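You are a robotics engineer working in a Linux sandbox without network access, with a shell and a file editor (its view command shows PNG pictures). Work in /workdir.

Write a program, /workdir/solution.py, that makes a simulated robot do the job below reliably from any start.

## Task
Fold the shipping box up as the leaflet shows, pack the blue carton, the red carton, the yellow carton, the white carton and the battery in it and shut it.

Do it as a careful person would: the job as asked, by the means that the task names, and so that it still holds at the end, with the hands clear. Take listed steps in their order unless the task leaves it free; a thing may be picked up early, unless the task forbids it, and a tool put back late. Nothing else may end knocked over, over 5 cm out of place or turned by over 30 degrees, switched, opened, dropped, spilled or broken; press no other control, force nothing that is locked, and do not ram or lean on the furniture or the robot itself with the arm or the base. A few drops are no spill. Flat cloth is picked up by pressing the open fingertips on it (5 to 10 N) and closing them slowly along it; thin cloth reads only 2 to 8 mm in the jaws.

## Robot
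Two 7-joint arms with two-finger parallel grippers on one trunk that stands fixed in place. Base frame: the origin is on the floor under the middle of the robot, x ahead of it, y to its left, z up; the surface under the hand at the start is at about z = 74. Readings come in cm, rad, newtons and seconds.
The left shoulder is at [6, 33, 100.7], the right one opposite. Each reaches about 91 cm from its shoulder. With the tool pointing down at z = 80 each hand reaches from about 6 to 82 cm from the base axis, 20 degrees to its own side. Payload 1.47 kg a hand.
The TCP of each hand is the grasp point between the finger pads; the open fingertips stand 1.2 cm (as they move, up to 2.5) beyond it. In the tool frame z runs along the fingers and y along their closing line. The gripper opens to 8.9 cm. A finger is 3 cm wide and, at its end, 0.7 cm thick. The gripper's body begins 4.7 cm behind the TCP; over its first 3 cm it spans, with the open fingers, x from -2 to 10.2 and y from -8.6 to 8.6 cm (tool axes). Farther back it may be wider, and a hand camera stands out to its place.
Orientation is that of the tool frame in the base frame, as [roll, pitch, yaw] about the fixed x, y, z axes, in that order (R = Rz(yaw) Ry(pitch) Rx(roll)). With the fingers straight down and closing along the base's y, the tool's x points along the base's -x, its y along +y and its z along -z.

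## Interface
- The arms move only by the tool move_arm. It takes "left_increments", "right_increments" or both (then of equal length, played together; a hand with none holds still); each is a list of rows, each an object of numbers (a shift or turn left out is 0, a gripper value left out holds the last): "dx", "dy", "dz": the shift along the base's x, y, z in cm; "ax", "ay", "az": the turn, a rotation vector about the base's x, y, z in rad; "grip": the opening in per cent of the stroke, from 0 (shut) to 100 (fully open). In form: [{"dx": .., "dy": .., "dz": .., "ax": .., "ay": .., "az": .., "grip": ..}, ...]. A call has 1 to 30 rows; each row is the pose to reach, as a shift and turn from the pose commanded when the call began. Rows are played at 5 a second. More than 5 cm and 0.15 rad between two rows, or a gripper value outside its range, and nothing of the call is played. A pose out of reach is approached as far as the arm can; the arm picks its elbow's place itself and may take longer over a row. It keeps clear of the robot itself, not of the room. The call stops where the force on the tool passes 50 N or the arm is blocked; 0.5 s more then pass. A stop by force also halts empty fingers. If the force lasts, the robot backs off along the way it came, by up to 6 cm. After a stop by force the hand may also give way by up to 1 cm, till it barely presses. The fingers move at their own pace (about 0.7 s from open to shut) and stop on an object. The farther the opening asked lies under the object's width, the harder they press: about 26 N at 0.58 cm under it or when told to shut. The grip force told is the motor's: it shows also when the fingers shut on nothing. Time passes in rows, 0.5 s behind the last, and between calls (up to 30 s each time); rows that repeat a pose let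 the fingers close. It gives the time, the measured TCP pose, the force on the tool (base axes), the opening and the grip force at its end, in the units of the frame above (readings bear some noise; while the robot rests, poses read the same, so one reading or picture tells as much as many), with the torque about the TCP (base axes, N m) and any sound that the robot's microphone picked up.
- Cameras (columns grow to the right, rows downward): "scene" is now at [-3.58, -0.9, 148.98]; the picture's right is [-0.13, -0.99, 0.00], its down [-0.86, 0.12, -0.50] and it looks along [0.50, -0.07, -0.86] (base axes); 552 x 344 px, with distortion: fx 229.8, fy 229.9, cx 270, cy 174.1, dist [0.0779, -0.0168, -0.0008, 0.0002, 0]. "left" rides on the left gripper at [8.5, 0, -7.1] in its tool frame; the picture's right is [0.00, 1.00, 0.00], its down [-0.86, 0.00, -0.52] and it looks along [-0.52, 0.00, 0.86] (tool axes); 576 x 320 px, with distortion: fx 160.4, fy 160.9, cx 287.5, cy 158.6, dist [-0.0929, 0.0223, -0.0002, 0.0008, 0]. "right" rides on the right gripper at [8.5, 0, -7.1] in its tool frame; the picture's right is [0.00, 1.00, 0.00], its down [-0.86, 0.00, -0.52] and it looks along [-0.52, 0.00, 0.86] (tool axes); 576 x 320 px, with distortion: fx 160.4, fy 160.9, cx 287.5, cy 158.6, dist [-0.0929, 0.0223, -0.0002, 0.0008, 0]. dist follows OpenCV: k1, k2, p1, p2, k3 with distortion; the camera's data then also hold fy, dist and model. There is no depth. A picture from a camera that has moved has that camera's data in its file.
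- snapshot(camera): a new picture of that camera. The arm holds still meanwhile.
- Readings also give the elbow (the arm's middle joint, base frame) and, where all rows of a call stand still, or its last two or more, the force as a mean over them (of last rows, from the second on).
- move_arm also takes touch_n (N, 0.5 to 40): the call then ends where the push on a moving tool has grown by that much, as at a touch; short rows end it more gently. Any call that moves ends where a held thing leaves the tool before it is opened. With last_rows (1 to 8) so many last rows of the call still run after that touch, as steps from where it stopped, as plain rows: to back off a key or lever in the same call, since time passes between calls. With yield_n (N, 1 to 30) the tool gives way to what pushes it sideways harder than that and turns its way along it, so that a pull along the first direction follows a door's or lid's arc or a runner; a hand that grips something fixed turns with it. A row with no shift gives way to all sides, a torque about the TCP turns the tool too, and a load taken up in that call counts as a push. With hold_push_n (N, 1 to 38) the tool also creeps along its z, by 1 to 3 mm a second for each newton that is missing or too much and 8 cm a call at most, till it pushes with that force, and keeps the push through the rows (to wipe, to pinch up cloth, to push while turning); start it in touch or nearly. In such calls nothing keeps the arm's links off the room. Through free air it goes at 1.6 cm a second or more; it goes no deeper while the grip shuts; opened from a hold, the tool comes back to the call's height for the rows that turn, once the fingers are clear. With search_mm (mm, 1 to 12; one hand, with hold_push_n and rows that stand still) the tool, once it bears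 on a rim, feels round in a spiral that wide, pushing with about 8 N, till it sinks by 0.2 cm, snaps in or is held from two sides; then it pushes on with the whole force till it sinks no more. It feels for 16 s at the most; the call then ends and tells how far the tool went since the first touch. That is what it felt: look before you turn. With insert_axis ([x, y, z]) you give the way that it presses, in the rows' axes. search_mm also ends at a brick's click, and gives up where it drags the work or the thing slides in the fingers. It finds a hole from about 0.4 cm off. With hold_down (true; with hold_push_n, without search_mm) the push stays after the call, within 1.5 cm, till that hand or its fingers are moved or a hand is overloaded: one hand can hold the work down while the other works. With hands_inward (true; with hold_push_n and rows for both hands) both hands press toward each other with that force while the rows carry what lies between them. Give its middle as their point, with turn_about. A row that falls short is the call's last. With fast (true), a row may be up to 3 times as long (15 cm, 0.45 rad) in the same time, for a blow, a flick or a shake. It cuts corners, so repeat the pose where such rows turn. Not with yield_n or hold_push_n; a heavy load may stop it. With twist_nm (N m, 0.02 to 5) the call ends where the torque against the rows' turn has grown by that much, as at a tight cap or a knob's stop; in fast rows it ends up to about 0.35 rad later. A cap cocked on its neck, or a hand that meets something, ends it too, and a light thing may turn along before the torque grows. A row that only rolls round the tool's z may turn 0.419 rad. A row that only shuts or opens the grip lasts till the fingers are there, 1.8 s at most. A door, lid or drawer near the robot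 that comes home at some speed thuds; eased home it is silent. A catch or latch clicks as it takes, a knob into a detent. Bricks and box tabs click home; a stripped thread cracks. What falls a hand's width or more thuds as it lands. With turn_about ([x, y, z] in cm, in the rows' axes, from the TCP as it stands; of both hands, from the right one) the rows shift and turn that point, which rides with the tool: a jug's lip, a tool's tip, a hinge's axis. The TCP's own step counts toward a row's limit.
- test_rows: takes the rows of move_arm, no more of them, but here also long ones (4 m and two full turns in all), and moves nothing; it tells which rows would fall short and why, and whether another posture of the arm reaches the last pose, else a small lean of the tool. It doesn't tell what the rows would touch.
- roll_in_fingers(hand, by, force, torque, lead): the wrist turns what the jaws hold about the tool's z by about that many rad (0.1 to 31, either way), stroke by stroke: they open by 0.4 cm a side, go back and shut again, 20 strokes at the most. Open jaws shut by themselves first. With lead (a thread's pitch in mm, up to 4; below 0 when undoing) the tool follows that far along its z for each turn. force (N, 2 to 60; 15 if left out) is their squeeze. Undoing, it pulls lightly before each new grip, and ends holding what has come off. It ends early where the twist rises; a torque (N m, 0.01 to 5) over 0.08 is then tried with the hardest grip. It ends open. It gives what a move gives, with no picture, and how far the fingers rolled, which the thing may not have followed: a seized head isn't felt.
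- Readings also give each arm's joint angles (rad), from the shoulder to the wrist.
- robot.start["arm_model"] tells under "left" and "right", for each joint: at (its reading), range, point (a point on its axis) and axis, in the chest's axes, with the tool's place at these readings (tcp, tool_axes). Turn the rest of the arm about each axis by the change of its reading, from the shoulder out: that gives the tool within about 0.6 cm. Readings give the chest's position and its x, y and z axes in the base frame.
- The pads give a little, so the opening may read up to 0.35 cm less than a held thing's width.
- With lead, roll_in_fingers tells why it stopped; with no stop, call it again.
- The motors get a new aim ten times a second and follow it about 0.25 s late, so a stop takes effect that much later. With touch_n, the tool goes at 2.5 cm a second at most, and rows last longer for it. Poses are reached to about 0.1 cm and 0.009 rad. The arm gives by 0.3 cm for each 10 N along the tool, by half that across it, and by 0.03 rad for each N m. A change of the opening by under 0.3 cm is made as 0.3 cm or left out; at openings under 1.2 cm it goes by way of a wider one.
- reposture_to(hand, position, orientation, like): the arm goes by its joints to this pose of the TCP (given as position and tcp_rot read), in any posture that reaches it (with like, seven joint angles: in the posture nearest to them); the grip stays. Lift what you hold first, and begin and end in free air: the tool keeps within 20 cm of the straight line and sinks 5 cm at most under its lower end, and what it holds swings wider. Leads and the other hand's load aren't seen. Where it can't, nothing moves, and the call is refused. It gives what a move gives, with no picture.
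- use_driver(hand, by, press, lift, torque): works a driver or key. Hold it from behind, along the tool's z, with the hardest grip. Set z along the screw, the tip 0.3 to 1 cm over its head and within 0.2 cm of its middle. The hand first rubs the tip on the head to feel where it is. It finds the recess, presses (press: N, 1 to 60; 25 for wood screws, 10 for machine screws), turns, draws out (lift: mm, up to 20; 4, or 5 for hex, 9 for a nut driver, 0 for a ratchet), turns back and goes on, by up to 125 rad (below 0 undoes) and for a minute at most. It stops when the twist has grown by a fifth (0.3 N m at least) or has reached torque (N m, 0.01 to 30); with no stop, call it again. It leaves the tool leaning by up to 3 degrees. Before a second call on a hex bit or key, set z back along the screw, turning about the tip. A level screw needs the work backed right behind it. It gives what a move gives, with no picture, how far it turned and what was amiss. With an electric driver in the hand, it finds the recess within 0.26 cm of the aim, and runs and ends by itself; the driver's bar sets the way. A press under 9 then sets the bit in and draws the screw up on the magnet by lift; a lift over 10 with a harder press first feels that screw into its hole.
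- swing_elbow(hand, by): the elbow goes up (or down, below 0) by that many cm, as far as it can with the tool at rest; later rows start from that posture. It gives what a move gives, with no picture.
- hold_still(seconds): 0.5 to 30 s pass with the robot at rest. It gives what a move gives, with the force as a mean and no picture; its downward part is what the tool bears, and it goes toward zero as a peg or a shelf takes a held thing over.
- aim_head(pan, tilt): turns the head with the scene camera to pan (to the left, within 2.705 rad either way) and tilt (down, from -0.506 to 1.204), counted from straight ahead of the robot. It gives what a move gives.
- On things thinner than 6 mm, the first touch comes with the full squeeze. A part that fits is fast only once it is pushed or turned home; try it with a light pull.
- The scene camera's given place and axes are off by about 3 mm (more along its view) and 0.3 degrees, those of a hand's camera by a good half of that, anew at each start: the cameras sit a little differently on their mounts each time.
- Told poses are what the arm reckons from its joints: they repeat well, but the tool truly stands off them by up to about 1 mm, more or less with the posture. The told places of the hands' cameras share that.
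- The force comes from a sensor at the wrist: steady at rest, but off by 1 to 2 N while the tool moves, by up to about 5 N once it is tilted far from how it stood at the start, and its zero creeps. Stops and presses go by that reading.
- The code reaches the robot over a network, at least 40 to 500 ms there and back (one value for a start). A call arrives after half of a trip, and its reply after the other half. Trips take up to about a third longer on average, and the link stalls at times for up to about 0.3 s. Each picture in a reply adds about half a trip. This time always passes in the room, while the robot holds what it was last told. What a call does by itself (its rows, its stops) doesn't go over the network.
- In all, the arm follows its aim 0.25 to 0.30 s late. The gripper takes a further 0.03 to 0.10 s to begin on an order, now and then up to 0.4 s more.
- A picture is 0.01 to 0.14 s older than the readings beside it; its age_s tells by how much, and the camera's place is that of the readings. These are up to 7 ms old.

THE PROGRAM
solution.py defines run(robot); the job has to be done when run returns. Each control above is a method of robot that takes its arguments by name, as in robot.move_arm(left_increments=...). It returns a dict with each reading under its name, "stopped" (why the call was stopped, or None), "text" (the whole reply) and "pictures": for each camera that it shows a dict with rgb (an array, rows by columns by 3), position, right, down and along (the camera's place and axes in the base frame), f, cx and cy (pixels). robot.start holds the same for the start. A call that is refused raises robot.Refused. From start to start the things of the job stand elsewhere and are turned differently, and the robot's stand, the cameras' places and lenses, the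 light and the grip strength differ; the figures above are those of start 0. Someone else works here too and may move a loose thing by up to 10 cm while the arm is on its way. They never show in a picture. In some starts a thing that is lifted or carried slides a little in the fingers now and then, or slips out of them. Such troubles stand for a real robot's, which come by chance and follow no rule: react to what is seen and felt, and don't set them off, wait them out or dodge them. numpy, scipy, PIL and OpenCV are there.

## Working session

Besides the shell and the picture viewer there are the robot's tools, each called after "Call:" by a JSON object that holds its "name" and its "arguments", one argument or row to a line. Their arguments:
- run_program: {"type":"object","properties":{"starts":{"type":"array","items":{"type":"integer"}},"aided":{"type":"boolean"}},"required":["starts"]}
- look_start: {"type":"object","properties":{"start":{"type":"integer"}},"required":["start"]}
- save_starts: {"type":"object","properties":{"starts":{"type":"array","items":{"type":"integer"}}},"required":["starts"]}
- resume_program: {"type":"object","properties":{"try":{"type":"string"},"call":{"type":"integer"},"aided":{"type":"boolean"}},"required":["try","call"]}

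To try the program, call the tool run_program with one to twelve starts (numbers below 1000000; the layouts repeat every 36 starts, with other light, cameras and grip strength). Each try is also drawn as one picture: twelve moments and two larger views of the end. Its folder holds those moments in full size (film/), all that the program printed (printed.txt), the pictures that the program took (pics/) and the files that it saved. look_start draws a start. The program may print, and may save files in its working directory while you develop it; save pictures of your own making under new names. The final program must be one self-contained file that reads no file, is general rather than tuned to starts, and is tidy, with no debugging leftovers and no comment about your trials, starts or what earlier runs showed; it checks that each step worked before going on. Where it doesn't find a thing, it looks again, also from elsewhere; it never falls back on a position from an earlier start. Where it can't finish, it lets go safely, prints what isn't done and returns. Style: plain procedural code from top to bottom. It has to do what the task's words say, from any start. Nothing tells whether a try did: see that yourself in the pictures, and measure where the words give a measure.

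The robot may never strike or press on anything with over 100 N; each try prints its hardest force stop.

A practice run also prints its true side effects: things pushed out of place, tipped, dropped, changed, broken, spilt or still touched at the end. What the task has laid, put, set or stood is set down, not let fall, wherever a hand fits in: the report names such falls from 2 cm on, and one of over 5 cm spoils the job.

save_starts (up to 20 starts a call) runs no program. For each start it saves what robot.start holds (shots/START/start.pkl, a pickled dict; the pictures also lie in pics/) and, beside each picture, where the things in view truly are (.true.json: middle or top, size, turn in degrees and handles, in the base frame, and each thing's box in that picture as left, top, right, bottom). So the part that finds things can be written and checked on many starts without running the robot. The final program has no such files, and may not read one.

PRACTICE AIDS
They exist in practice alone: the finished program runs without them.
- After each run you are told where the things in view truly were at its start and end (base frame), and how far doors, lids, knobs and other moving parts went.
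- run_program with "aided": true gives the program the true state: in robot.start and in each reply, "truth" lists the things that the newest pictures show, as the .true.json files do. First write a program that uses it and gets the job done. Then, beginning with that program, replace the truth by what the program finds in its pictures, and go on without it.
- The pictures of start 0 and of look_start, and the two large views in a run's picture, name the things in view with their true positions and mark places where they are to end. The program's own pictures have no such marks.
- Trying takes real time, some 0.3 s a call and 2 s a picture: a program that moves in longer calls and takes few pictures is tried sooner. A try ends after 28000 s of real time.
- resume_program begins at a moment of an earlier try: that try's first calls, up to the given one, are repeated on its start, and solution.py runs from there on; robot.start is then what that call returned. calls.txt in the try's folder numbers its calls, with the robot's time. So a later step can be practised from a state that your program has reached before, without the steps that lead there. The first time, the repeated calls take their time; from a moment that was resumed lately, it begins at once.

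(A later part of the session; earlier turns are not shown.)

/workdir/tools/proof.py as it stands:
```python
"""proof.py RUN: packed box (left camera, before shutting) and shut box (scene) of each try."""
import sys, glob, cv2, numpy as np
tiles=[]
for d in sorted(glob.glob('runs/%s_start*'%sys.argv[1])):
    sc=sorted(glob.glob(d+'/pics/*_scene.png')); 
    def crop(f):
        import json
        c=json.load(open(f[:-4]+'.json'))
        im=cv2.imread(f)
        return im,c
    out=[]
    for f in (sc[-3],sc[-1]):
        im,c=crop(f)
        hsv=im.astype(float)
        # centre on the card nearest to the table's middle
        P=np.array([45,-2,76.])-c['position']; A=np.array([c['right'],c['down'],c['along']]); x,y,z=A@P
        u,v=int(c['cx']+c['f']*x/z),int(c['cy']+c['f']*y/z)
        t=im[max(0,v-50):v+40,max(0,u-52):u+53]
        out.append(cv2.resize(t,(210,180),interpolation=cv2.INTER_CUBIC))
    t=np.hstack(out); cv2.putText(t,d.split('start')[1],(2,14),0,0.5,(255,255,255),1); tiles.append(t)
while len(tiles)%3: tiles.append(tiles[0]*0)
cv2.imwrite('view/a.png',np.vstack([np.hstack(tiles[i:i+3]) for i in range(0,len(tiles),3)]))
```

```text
truly, parts that move: shipping box right side turns from 90 (shut) to 0 (open) degrees: 0 at the start, 0 to 140.7 on the way, 89.8 at the end; shipping box right back ear turns from 90 (shut) to 0 (open) degrees: 0 at the start, -12.8 to 166.4 on the way, 95.5 at the end; shipping box right front ear turns from 90 (shut) to 0 (open) degrees: -0 at the start, -12.9 to 166 on the way, 89.6 at the end; shipping box left front ear turns from 90 (shut) to 0 (open) degrees: -0 at the start, -13.1 to 166 on the way, 89.6 at the end; shipping box left side turns from 90 (shut) to 0 (open) degrees: 0 at the start, 0 to 140.8 on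 the way, 89.8 at the end; shipping box right lid wing turns from 90 (shut) to 0 (open) degrees: 0 at the start, 0 to 103 on the way, 87.8 at the end; shipping box back wall turns from 90 (shut) to 0 (open) degrees: -0 at the start, -1.7 to 90.7 on the way, 90.7 at the end; shipping box front wall turns from 90 (shut) to 0 (open) degrees: -0 at the start, -0 to 91.2 on the way, 89.5 at the end
Done: the box is folded, packed and shut.

start 426: the program ran to its end; ended at 625 s after 342 calls; force stops 0; side effects: none; picture: runs/091_start426/film.png
truly, at the start (base frame, cm): shipping box middle [46.1, -5.1, 74.1], turned -91.0 degrees; carton middle [47.4, -27.2, 75.0], turned 55.0 degrees; shipping box inside top [46.3, -5.1, 74.3], turned -91.0 degrees; carton middle [36.4, 15.6, 75.0], turned -17.0 degrees; carton middle [59.8, -24.2, 74.9], turned -128.0 degrees; carton middle [47.9, 20.1, 75.0], turned 170.0 degrees; battery middle [58.5, 21.3, 74.8], turned -33.0 degrees; polish bottle middle [39.2, 32.0, 78.4], turned -90.0 degrees; shipping box right back ear middle [55.5, -16.8, 74.1], turned to 0.0 degrees (shut 90.0, open 0.0); shipping box right side middle [46.0, -16.7, 74.1], turned to 0.0 degrees (shut 90.0, open 0.0); shipping box left side middle [46.2, 6.4, 74.1], turned to 0.0 degrees (shut 90.0, open 0.0); shipping box right lid wing middle [64.9, -15.9, 74.1], turned to 0.0 degrees (shut 90.0, open 0.0); shipping box left front ear middle [36.5, 6.5, 74.1], turned to -0.0 degrees (shut 90.0, open 0.0); oil bottle middle [39.2, 38.5, 77.8], turned -90.0 degrees; shipping box left back ear middle [55.8, 6.3, 74.1], turned to 0.0 degrees (shut 90.0, open 0.0); pick tin middle [32.2, 35.5, 75.4], turned -90.0 degrees
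truly, at the end (base frame, cm): shipping box inside top [42.2, 0.0, 74.3], turned -90.0 degrees; polish bottle middle [39.2, 32.0, 78.4], turned -90.0 degrees; shipping box left lid wing middle [42.2, 8.8, 77.0], turned to 87.8 degrees (shut 90.0, open 0.0); shipping box right lid wing middle [42.2, -8.8, 77.0], turned to 87.8 degrees (shut 90.0, open 0.0); shipping box left side middle [42.0, 9.2, 76.6], turned to 89.8 degrees (shut 90.0, open 0.0); shipping box right side middle [42.0, -9.1, 76.6], turned to 89.8 degrees (shut 90.0, open 0.0); oil bottle middle [39.2, 38.5, 77.8], turned -90.0 degrees; pick tin middle [32.2, 35.5, 75.4], turned -90.0 degrees; shipping box lid middle [42.4, 0.0, 78.8], turned to 90.9 degrees (shut 90.0, open 0.0); duster middle [54.8, 36.1, 76.0], its own corners [[48.4, 43.3, 76.8], [53.5, 35.3, 74.1], [51.8, 30.9, 75.9], [60.0, 44.0, 74.1]], 26% lying open; shipping box wall top middle [35.2, 0.0, 79.0], turned to 79.9 degrees (shut 90.0, open 0.0); shipping box lid flap middle [35.8, 0.0, 76.6], turned to 89.5 degrees (shut 90.0, open 0.0); shipping box inner wall middle [35.5, 0.0, 76.7], turned to 99.1 degrees (shut 90.0, open 0.0); shipping box back wall middle [49.1, 0.0, 76.6], turned to 90.7 degrees (shut 90.0, open 0.0); shipping box front wall middle [34.8, 0.0, 76.6], turned to 89.5 degrees (shut 90.0, open 0.0); lube bottle middle [39.2, 44.5, 77.0], turned -90.0 degrees
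truly, parts that move: shipping box right back ear turns from 90 (shut) to 0 (open) degrees: 0 at the start, -12.7 to 165.4 on the way, 94.4 at the end; shipping box right side turns from 90 (shut) to 0 (open) degrees: 0 at the start, 0 to 140.6 on the way, 89.8 at the end; shipping box left side turns from 90 (shut) to 0 (open) degrees: 0 at the start, 0 to 139.6 on the way, 89.8 at the end; shipping box right lid wing turns from 90 (shut) to 0 (open) degrees: 0 at the start, 0 to 102.6 on the way, 87.8 at the end; shipping box left front ear turns from 90 (shut) to 0 (open) degrees: -0 at the start, -10.6 to 168.6 on the way, 89.6 at the end; shipping box left back ear turns from 90 (shut) to 0 (open) degrees: 0 at the start, -10.6 to 165.6 on the way, 94.6 at the end; shipping box left lid wing turns from 90 (shut) to 0 (open) degrees: 0 at the start, 0 to 103.4 on the way, 87.8 at the end; shipping box back wall turns from 90 (shut) to 0 (open) degrees: -0 at the start, -1.7 to 90.7 on the way, 90.7 at the end
Done: the box is folded, packed and shut.

start 427: the program ran to its end; ended at 713 s after 337 calls; force stops 0; side effects: none; picture: runs/091_start427/film.png
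truly, at the start (base frame, cm): shipping box middle [47.8, -4.9, 74.1], turned -71.0 degrees; carton middle [57.5, -31.4, 75.0], turned -167.0 degrees; shipping box inside top [48.0, -4.8, 74.3], turned -71.0 degrees; carton middle [33.2, 18.1, 75.0], turned 156.0 degrees; carton middle [62.5, -20.7, 74.9], turned 140.0 degrees; carton middle [66.9, 31.3, 75.0], turned -21.0 degrees; battery middle [45.3, 24.3, 74.8], turned -40.0 degrees; shipping box right front ear middle [42.4, -19.0, 74.1], turned to -0.0 degrees (shut 90.0, open 0.0); shipping box front wall middle [38.8, -8.0, 74.1], turned to -0.0 degrees (shut 90.0, open 0.0); shipping box right side middle [51.6, -15.8, 74.1], turned to 0.0 degrees (shut 90.0, open 0.0); shipping box wall top middle [36.2, -8.9, 74.1], turned to -0.0 degrees (shut 90.0, open 0.0); shipping box inner wall middle [33.7, -9.8, 74.1], turned to 0.0 degrees (shut 90.0, open 0.0); shipping box right back ear middle [60.6, -12.6, 74.1], turned to 0.0 degrees (shut 90.0, open 0.0); shipping box back wall middle [56.9, -1.7, 74.1], turned to -0.0 degrees (shut 90.0, open 0.0); shipping box left front ear middle [34.8, 2.8, 74.1], turned to -0.0 degrees (shut 90.0, open 0.0); shipping box left side middle [44.0, 6.1, 74.1], turned to 0.0 degrees (shut 90.0, open 0.0)
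truly, at the end (base frame, cm): shipping box inside top [42.2, -1.7, 74.3], turned -85.0 degrees; shipping box left lid wing middle [41.5, 7.0, 77.0], turned to 87.9 degrees (shut 90.0, open 0.0); shipping box right lid wing middle [43.1, -10.4, 77.0], turned to 87.7 degrees (shut 90.0, open 0.0); shipping box right side middle [42.9, -10.8, 76.6], turned to 89.5 degrees (shut 90.0, open 0.0); shipping box left side middle [41.2, 7.4, 76.6], turned to 90.7 degrees (shut 90.0, open 0.0); polish bottle middle [39.2, 37.0, 78.4], turned -90.0 degrees; shipping box lid middle [42.5, -1.7, 78.8], turned to 91.5 degrees (shut 90.0, open 0.0); shipping box wall top middle [35.2, -2.3, 79.0], turned to 80.3 degrees (shut 90.0, open 0.0); shipping box back wall middle [49.2, -1.1, 76.6], turned to 89.9 degrees (shut 90.0, open 0.0); shipping box inner wall middle [35.6, -2.3, 76.7], turned to 98.8 degrees (shut 90.0, open 0.0); shipping box front wall middle [34.9, -2.4, 76.6], turned to 89.5 degrees (shut 90.0, open 0.0); oil bottle middle [39.2, 43.5, 77.8], turned -90.0 degrees; pick tin middle [32.2, 40.5, 75.4], turned -90.0 degrees; duster middle [54.8, 41.1, 76.0], its own corners [[48.4, 48.3, 76.8], [53.5, 40.3, 74.1], [51.9, 35.9, 75.9], [60.0, 49.0, 74.1]], 26% lying open; lube bottle middle [39.2, 49.5, 77.0], turned -90.0 degrees; fret eraser middle [32.2, 48.5, 75.5], turned 0.0 degrees
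truly, parts that move: shipping box right front ear turns from 90 (shut) to 0 (open) degrees: -0 at the start, -9.5 to 166.3 on the way, 89.6 at the end; shipping box front wall turns from 90 (shut) to 0 (open) degrees: -0 at the start, -0 to 91.3 on the way, 89.5 at the end; shipping box right side turns from 90 (shut) to 0 (open) degrees: 0 at the start, 0 to 139.1 on the way, 89.5 at the end; shipping box wall top turns from 90 (shut) to 0 (open) degrees: -0 at the start, -0 to 88 on the way, 80.3 at the end; shipping box inner wall turns from 90 (shut) to 0 (open) degrees: 0 at the start, 0 to 128.2 on the way, 98.8 at the end; shipping box right back ear turns from 90 (shut) to 0 (open) degrees: 0 at the start, -9.5 to 167.2 on the way, 96.3 at the end; shipping box back wall turns from 90 (shut) to 0 (open) degrees: -0 at the start, -1.6 to 90.8 on the way, 89.9 at the end; shipping box left front ear turns from 90 (shut) to 0 (open) degrees: -0 at the start, -14.5 to 167.9 on the way, 89.6 at the end
Done: the box is folded, packed and shut.

start 428: the program ran to its end; ended at 644 s after 345 calls; force stops 0; side effects: none; picture: runs/091_start428/film.png
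truly, at the start (base frame, cm): shipping box middle [45.2, -9.6, 74.1], turned -75.0 degrees; carton middle [52.3, -27.6, 75.0], turned 83.0 degrees; shipping box inside top [45.3, -9.5, 74.3], turned -75.0 degrees; carton middle [34.5, 16.2, 75.0], turned -21.0 degrees; carton middle [67.7, -31.6, 74.9], turned 130.0 degrees; carton middle [45.7, 11.2, 75.0], turned -62.0 degrees; battery middle [48.6, 19.4, 74.8], turned -135.0 degrees; shipping box left back ear middle [51.2, 4.1, 74.1], turned to 0.0 degrees (shut 90.0, open 0.0); shipping box left side middle [42.1, 1.6, 74.1], turned to 0.0 degrees (shut 90.0, open 0.0); polish bottle middle [39.2, 32.0, 78.4], turned -90.0 degrees; shipping box left lid wing middle [60.6, 5.6, 74.1], turned to 0.0 degrees (shut 90.0, open 0.0); shipping box left front ear middle [32.7, -1.0, 74.1], turned to -0.0 degrees (shut 90.0, open 0.0); shipping box right front ear middle [38.8, -23.3, 74.1], turned to -0.0 degrees (shut 90.0, open 0.0); oil bottle middle [39.2, 38.5, 77.8], turned -90.0 degrees; shipping box right side middle [48.2, -20.7, 74.1], turned to 0.0 degrees (shut 90.0, open 0.0); duster middle [54.8, 36.1, 76.0], its own corners [[48.4, 43.3, 76.8], [53.5, 35.3, 74.1], [51.8, 30.9, 75.9], [60.0, 44.0, 74.1]], 26% lying open
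truly, at the end (base frame, cm): shipping box inside top [41.8, 0.0, 74.3], turned -90.0 degrees; polish bottle middle [39.2, 32.0, 78.4], turned -90.0 degrees; shipping box right lid wing middle [41.8, -8.7, 77.0], turned to 87.9 degrees (shut 90.0, open 0.0); shipping box left lid wing middle [41.9, 8.8, 77.0], turned to 87.9 degrees (shut 90.0, open 0.0); shipping box right side middle [41.5, -9.1, 76.6], turned to 90.3 degrees (shut 90.0, open 0.0); shipping box left side middle [41.7, 9.2, 76.6], turned to 90.5 degrees (shut 90.0, open 0.0); oil bottle middle [39.2, 38.5, 77.8], turned -90.0 degrees; pick tin middle [32.2, 35.5, 75.4], turned -90.0 degrees; shipping box lid middle [42.1, 0.0, 78.8], turned to 91.2 degrees (shut 90.0, open 0.0); shipping box wall top middle [34.8, 0.1, 79.0], turned to 77.3 degrees (shut 90.0, open 0.0); duster middle [54.8, 36.1, 76.0], its own corners [[48.4, 43.3, 76.8], [53.5, 35.3, 74.1], [51.8, 30.9, 75.9], [60.0, 44.0, 74.1]], 26% lying open; shipping box lid flap middle [35.5, 0.1, 76.7], turned to 89.0 degrees (shut 90.0, open 0.0); shipping box inner wall middle [35.1, 0.1, 76.7], turned to 101.7 degrees (shut 90.0, open 0.0); shipping box back wall middle [48.8, 0.0, 76.6], turned to 90.0 degrees (shut 90.0, open 0.0); shipping box front wall middle [34.4, 0.1, 76.6], turned to 89.6 degrees (shut 90.0, open 0.0); lube bottle middle [39.2, 44.5, 77.0], turned -90.0 degrees
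truly, parts that move: shipping box left back ear turns from 90 (shut) to 0 (open) degrees: 0 at the start, -13.1 to 165.4 on the way, 95.4 at the end; shipping box left side turns from 90 (shut) to 0 (open) degrees: 0 at the start, 0 to 140.8 on the way, 90.5 at the end; shipping box left lid wing turns from 90 (shut) to 0 (open) degrees: 0 at the start, 0 to 102.7 on the way, 87.9 at the end; shipping box left front ear turns from 90 (shut) to 0 (open) degrees: -0 at the start, -13.1 to 168.4 on the way, 89.6 at the end; shipping box right front ear turns from 90 (shut) to 0 (open) degrees: -0 at the start, -10.9 to 166.4 on the way, 89.6 at the end; shipping box right side turns from 90 (shut) to 0 (open) degrees: 0 at the start, 0 to 139.8 on the way, 90.3 at the end; shipping box back wall turns from 90 (shut) to 0 (open) degrees: -0 at the start, -2 to 90.7 on the way, 90 at the end; shipping box lid turns from 90 (shut) to 0 (open) degrees: -0 at the start, -2.5 to 91.2 on the way, 91.2 at the end
Done: the box is folded, packed and shut.

start 429: the program ran to its end; ended at 651 s after 350 calls; force stops 0; side effects: none; picture: runs/091_start429/film.png
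truly, at the start (base frame, cm): shipping box middle [56.4, -8.2, 74.1], turned -74.0 degrees; carton middle [83.1, -28.3, 75.0], turned -134.0 degrees; shipping box inside top [56.6, -8.1, 74.3], turned -74.0 degrees; carton middle [43.9, 12.2, 75.0], turned -58.0 degrees; carton middle [68.6, -27.7, 74.9], turned -141.0 degrees; carton middle [63.8, 14.3, 75.0], turned -110.0 degrees; battery middle [53.0, 10.7, 74.8], turned 148.0 degrees; polish bottle middle [49.2, 32.0, 78.4], turned -90.0 degrees; shipping box left front ear middle [43.9, 0.2, 74.1], turned to -0.0 degrees (shut 90.0, open 0.0); shipping box left side middle [53.2, 2.9, 74.1], turned to 0.0 degrees (shut 90.0, open 0.0); shipping box left back ear middle [62.4, 5.5, 74.1], turned to 0.0 degrees (shut 90.0, open 0.0); pick tin middle [42.2, 35.5, 75.4], turned -90.0 degrees; shipping box inner wall middle [42.0, -12.3, 74.1], turned to 0.0 degrees (shut 90.0, open 0.0); shipping box wall top middle [44.6, -11.6, 74.1], turned to -0.0 degrees (shut 90.0, open 0.0); shipping box front wall middle [47.2, -10.8, 74.1], turned to -0.0 degrees (shut 90.0, open 0.0); shipping box right front ear middle [50.2, -22.0, 74.1], turned to -0.0 degrees (shut 90.0, open 0.0)
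truly, at the end (base frame, cm): shipping box inside top [46.1, -1.4, 74.3], turned -91.0 degrees; polish bottle middle [49.2, 32.0, 78.4], turned -90.0 degrees; shipping box right lid wing middle [46.0, -10.1, 76.9], turned to 87.8 degrees (shut 90.0, open 0.0); shipping box left lid wing middle [46.3, 7.4, 76.9], turned to 87.8 degrees (shut 90.0, open 0.0); shipping box right side middle [45.8, -10.5, 76.6], turned to 89.8 degrees (shut 90.0, open 0.0); shipping box left side middle [46.1, 7.8, 76.6], turned to 89.9 degrees (shut 90.0, open 0.0); pick tin middle [42.2, 35.5, 75.4], turned -90.0 degrees; oil bottle middle [49.2, 38.5, 77.8], turned -90.0 degrees; shipping box lid middle [46.4, -1.4, 78.7], turned to 91.2 degrees (shut 90.0, open 0.0); shipping box wall top middle [39.1, -1.3, 79.0], turned to 76.7 degrees (shut 90.0, open 0.0); shipping box back wall middle [53.1, -1.5, 76.6], turned to 90.7 degrees (shut 90.0, open 0.0); shipping box inner wall middle [39.5, -1.3, 76.7], turned to 102.2 degrees (shut 90.0, open 0.0); shipping box front wall middle [38.8, -1.3, 76.6], turned to 89.6 degrees (shut 90.0, open 0.0); fret eraser middle [42.2, 43.5, 75.5], turned 0.0 degrees; lube bottle middle [49.2, 44.5, 77.0], turned -90.0 degrees; duster middle [64.8, 36.1, 76.0], its own corners [[58.4, 43.3, 76.8], [63.5, 35.3, 74.1], [61.8, 31.0, 75.9], [70.0, 44.0, 74.1]], 26% lying open
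truly, parts that move: shipping box left front ear turns from 90 (shut) to 0 (open) degrees: -0 at the start, -13 to 166.2 on the way, 89.6 at the end; shipping box left side turns from 90 (shut) to 0 (open) degrees: 0 at the start, 0 to 140.8 on the way, 89.9 at the end; shipping box left back ear turns from 90 (shut) to 0 (open) degrees: 0 at the start, -13 to 165.4 on the way, 94.7 at the end; shipping box inner wall turns from 90 (shut) to 0 (open) degrees: 0 at the start, 0 to 127.8 on the way, 102.2 at the end; shipping box wall top turns from 90 (shut) to 0 (open) degrees: -0 at the start, -0 to 86.3 on the way, 76.7 at the end; shipping box front wall turns from 90 (shut) to 0 (open) degrees: -0 at the start, -0 to 91.2 on the way, 89.6 at the end; shipping box right front ear turns from 90 (shut) to 0 (open) degrees: -0 at the start, -10 to 165.9 on the way, 89.6 at the end; shipping box left lid wing turns from 90 (shut) to 0 (open) degrees: 0 at the start, 0 to 103.7 on the way, 87.8 at the end
Done: the box is folded, packed and shut.

start 430: the program ran to its end; ended at 706 s after 346 calls; force stops 0; side effects: none; picture: runs/091_start430/film.png
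truly, at the start (base frame, cm): shipping box middle [50.3, 6.4, 74.1], turned -124.0 degrees; carton middle [34.9, -18.2, 75.0], turned 128.0 degrees; shipping box inside top [50.5, 6.3, 74.3], turned -124.0 degrees; carton middle [65.3, 34.6, 75.0], turned 141.0 degrees; carton middle [52.9, -19.0, 74.9], turned 106.0 degrees; carton middle [57.8, 25.1, 75.0], turned 78.0 degrees; battery middle [32.6, 17.8, 74.8], turned -117.0 degrees; shipping box right side middle [43.8, -3.2, 74.1], turned to 0.0 degrees (shut 90.0, open 0.0); shipping box right back ear middle [51.8, -8.5, 74.1], turned to 0.0 degrees (shut 90.0, open 0.0); shipping box left front ear middle [48.7, 21.4, 74.1], turned to -0.0 degrees (shut 90.0, open 0.0); shipping box right front ear middle [35.8, 2.2, 74.1], turned to -0.0 degrees (shut 90.0, open 0.0); shipping box right lid wing middle [60.1, -12.9, 74.1], turned to 0.0 degrees (shut 90.0, open 0.0); polish bottle middle [39.2, 42.0, 78.4], turned -90.0 degrees; shipping box back wall middle [58.3, 1.0, 74.1], turned to -0.0 degrees (shut 90.0, open 0.0); shipping box left side middle [56.8, 15.9, 74.1], turned to 0.0 degrees (shut 90.0, open 0.0); duster middle [54.8, 46.1, 76.0], its own corners [[48.4, 53.3, 76.8], [53.5, 45.3, 74.1], [51.8, 40.9, 75.9], [60.0, 54.0, 74.1]], 26% lying open
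truly, at the end (base frame, cm): shipping box inside top [43.6, 0.8, 74.3], turned -90.0 degrees; shipping box left lid wing middle [43.7, 9.5, 77.0], turned to 87.8 degrees (shut 90.0, open 0.0); shipping box left side middle [43.5, 9.9, 76.6], turned to 89.9 degrees (shut 90.0, open 0.0); shipping box right lid wing middle [43.6, -8.0, 77.0], turned to 87.8 degrees (shut 90.0, open 0.0); shipping box right side middle [43.4, -8.4, 76.6], turned to 89.9 degrees (shut 90.0, open 0.0); shipping box lid middle [43.9, 0.8, 78.8], turned to 90.8 degrees (shut 90.0, open 0.0); polish bottle middle [39.2, 42.0, 78.4], turned -90.0 degrees; shipping box wall top middle [36.6, 0.8, 79.0], turned to 78.9 degrees (shut 90.0, open 0.0); shipping box inner wall middle [37.0, 0.8, 76.7], turned to 100.1 degrees (shut 90.0, open 0.0); shipping box back wall middle [50.6, 0.7, 76.6], turned to 90.7 degrees (shut 90.0, open 0.0); shipping box front wall middle [36.3, 0.8, 76.6], turned to 89.5 degrees (shut 90.0, open 0.0); oil bottle middle [39.2, 48.5, 77.8], turned -90.0 degrees; duster middle [54.8, 46.1, 76.0], its own corners [[48.4, 53.3, 76.8], [53.5, 45.3, 74.1], [51.8, 40.9, 75.9], [60.0, 54.0, 74.1]], 26% lying open; pick tin middle [32.2, 45.5, 75.4], turned -90.0 degrees; lube bottle middle [39.2, 54.5, 77.0], turned -90.0 degrees; fret eraser middle [32.2, 53.5, 75.5], turned 0.0 degrees
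truly, parts that move: shipping box right side turns from 90 (shut) to 0 (open) degrees: 0 at the start, 0 to 139.9 on the way, 89.9 at the end; shipping box right back ear turns from 90 (shut) to 0 (open) degrees: 0 at the start, -11.2 to 166.4 on the way, 95.7 at the end; shipping box left front ear turns from 90 (shut) to 0 (open) degrees: -0 at the start, -9.5 to 166.5 on the way, 89.6 at the end; shipping box right front ear turns from 90 (shut) to 0 (open) degrees: -0 at the start, -11.2 to 166.9 on the way, 89.6 at the end; shipping box right lid wing turns from 90 (shut) to 0 (open) degrees: 0 at the start, 0 to 103.3 on the way, 87.8 at the end; shipping box back wall turns from 90 (shut) to 0 (open) degrees: -0 at the start, -1.5 to 90.7 on the way, 90.7 at the end; shipping box left side turns from 90 (shut) to 0 (open) degrees: 0 at the start, 0 to 139.1 on the way, 89.9 at the end; shipping box wall top turns from 90 (shut) to 0 (open) degrees: -0 at the start, -0 to 88.3 on the way, 78.9 at the end
Done: the box is folded, packed and shut.

start 431: the program ran to its end; ended at 650 s after 350 calls; force stops 0; side effects: none; picture: runs/091_start431/film.png
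truly, at the start (base frame, cm): shipping box middle [55.7, 6.3, 74.1], turned -122.0 degrees; carton middle [50.0, -16.1, 75.0], turned -24.0 degrees; shipping box inside top [55.9, 6.2, 74.3], turned -122.0 degrees; carton middle [49.1, 33.5, 75.0], turned 61.0 degrees; carton middle [74.9, -21.6, 74.9], turned -166.0 degrees; carton middle [57.3, 32.5, 75.0], turned -84.0 degrees; battery middle [69.6, 28.3, 74.8], turned 70.0 degrees; shipping box right side middle [49.6, -3.5, 74.1], turned to 0.0 degrees (shut 90.0, open 0.0); shipping box right front ear middle [41.4, 1.6, 74.1], turned to -0.0 degrees (shut 90.0, open 0.0); shipping box right back ear middle [57.7, -8.5, 74.1], turned to 0.0 degrees (shut 90.0, open 0.0); shipping box front wall middle [47.6, 11.4, 74.1], turned to -0.0 degrees (shut 90.0, open 0.0); shipping box wall top middle [45.3, 12.8, 74.1], turned to -0.0 degrees (shut 90.0, open 0.0); shipping box back wall middle [63.9, 1.2, 74.1], turned to -0.0 degrees (shut 90.0, open 0.0); shipping box right lid wing middle [66.2, -12.6, 74.1], turned to 0.0 degrees (shut 90.0, open 0.0); shipping box inner wall middle [43.0, 14.2, 74.1], turned to 0.0 degrees (shut 90.0, open 0.0); shipping box lid middle [71.6, -3.6, 74.1], turned to 0.0 degrees (shut 90.0, open 0.0)
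truly, at the end (base frame, cm): shipping box inside top [46.0, 3.8, 74.3], turned -91.0 degrees; shipping box right lid wing middle [46.0, -5.0, 76.9], turned to 87.8 degrees (shut 90.0, open 0.0); shipping box left lid wing middle [46.1, 12.5, 76.9], turned to 87.8 degrees (shut 90.0, open 0.0); shipping box right side middle [45.7, -5.4, 76.6], turned to 90.0 degrees (shut 90.0, open 0.0); shipping box left side middle [45.9, 12.9, 76.6], turned to 89.6 degrees (shut 90.0, open 0.0); polish bottle middle [49.2, 42.0, 78.4], turned -90.0 degrees; shipping box lid middle [46.3, 3.8, 78.7], turned to 91.3 degrees (shut 90.0, open 0.0); shipping box wall top middle [39.0, 3.8, 79.0], turned to 78.6 degrees (shut 90.0, open 0.0); shipping box inner wall middle [39.4, 3.8, 76.7], turned to 100.4 degrees (shut 90.0, open 0.0); shipping box back wall middle [53.0, 3.7, 76.6], turned to 90.6 degrees (shut 90.0, open 0.0); pick tin middle [42.2, 45.5, 75.4], turned -90.0 degrees; shipping box lid flap middle [39.7, 3.8, 76.5], turned to 89.1 degrees (shut 90.0, open 0.0); shipping box front wall middle [38.6, 3.8, 76.6], turned to 89.5 degrees (shut 90.0, open 0.0); oil bottle middle [49.2, 48.5, 77.8], turned -90.0 degrees; duster middle [64.8, 46.1, 76.0], its own corners [[58.4, 53.3, 76.8], [63.5, 45.3, 74.1], [61.8, 41.0, 75.9], [70.0, 54.0, 74.1]], 26% lying open; fret eraser middle [42.2, 53.5, 75.5], turned 0.0 degrees
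truly, parts that move: shipping box right side turns from 90 (shut) to 0 (open) degrees: 0 at the start, 0 to 140.6 on the way, 90 at the end; shipping box right front ear turns from 90 (shut) to 0 (open) degrees: -0 at the start, -12.7 to 168.1 on the way, 89.6 at the end; shipping box right back ear turns from 90 (shut) to 0 (open) degrees: 0 at the start, -12.6 to 165.6 on the way, 94.6 at the end; shipping box front wall turns from 90 (shut) to 0 (open) degrees: -0 at the start, -0 to 91.2 on the way, 89.5 at the end; shipping box wall top turns from 90 (shut) to 0 (open) degrees: -0 at the start, -0 to 85.6 on the way, 78.6 at the end; shipping box back wall turns from 90 (shut) to 0 (open) degrees: -0 at the start, -1.7 to 90.7 on the way, 90.6 at the end; shipping box right lid wing turns from 90 (shut) to 0 (open) degrees: 0 at the start, 0 to 103.3 on the way, 87.8 at the end; shipping box inner wall turns from 90 (shut) to 0 (open) degrees: 0 at the start, 0 to 124.3 on the way, 100.4 at the end
packing the items: the yellow carton is not between the fingers
Done: the box is folded, packed and shut.
```

```bash
cd /workdir; export OMP_NUM_THREADS=1; python tools/proof.py 091; cmp solution.py /tmp/final_c.py && echo "solution.py unchanged"; for d in runs/089_* runs/090_* runs/091_*; do n=$(grep -v "^Done" $d/printed.txt | grep -c .); if [ $n -gt 0 ]; then echo "$d: $(grep -v '^Done' $d/printed.txt | cut -c20-85 | tr '\n' '|')"; fi; done; grep -l "^Done" runs/089_*/printed.txt runs/090_*/printed.txt runs/091_*/printed.txt | wc -l
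```

```text
solution.py unchanged
runs/089_start326: stopped in row 6 (right hand): the held thing left the tool; the c|stopped in row 10 (right hand): the held thing left the tool; the |
runs/089_start330: the item has slipped from the fingers|stopped in row 10 (left hand): the held thing left the tool; the c|
runs/089_start334: the battery has moved|
runs/090_start374: stopped in row 9 (left hand): the held thing left the tool; the co|
runs/090_start376: the red carton has moved|
runs/090_start381: stopped in row 5 (left hand): the held thing left the tool; the co|
runs/090_start382: the battery is not between the fingers|
runs/090_start383: stopped in row 15 (left hand): the held thing left the tool; the c|
runs/091_start421: stopped in row 5 (right hand): the held thing left the tool; the c|
runs/091_start422: the blue carton is not between the fingers|
runs/091_start424: the yellow carton has moved|
runs/091_start431: the yellow carton is not between the fingers|
36
```

View /workdir/view/a.png

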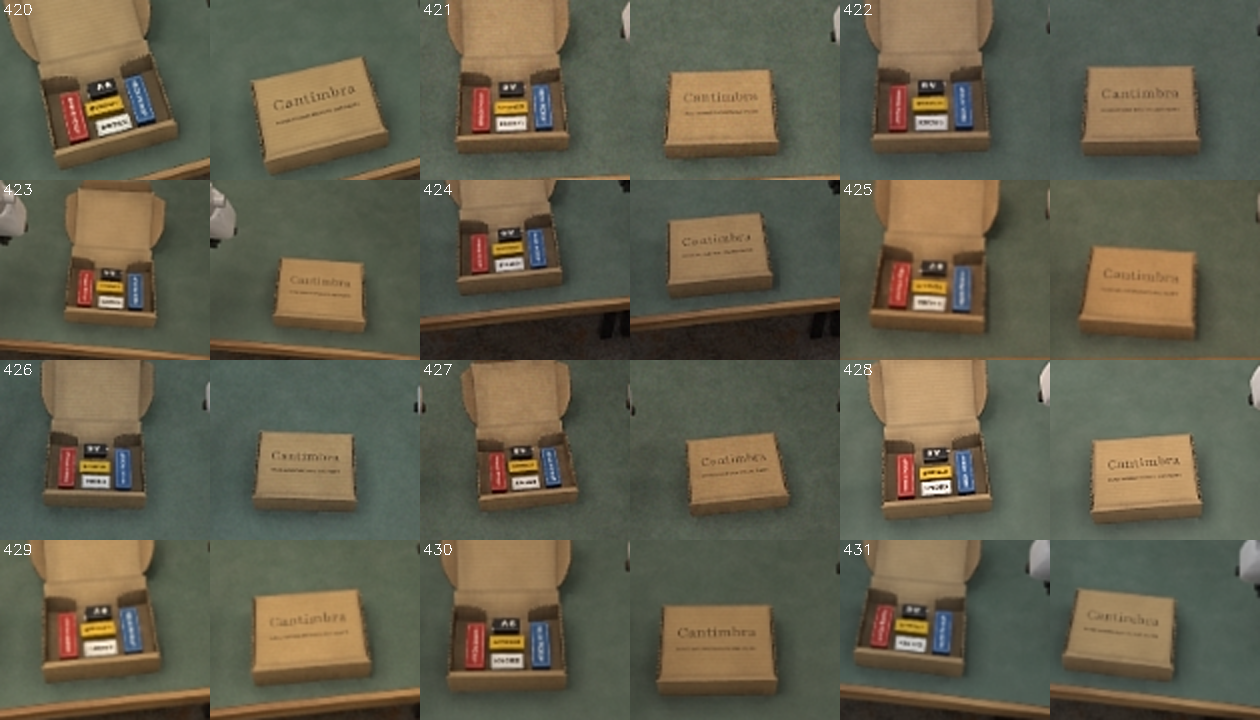

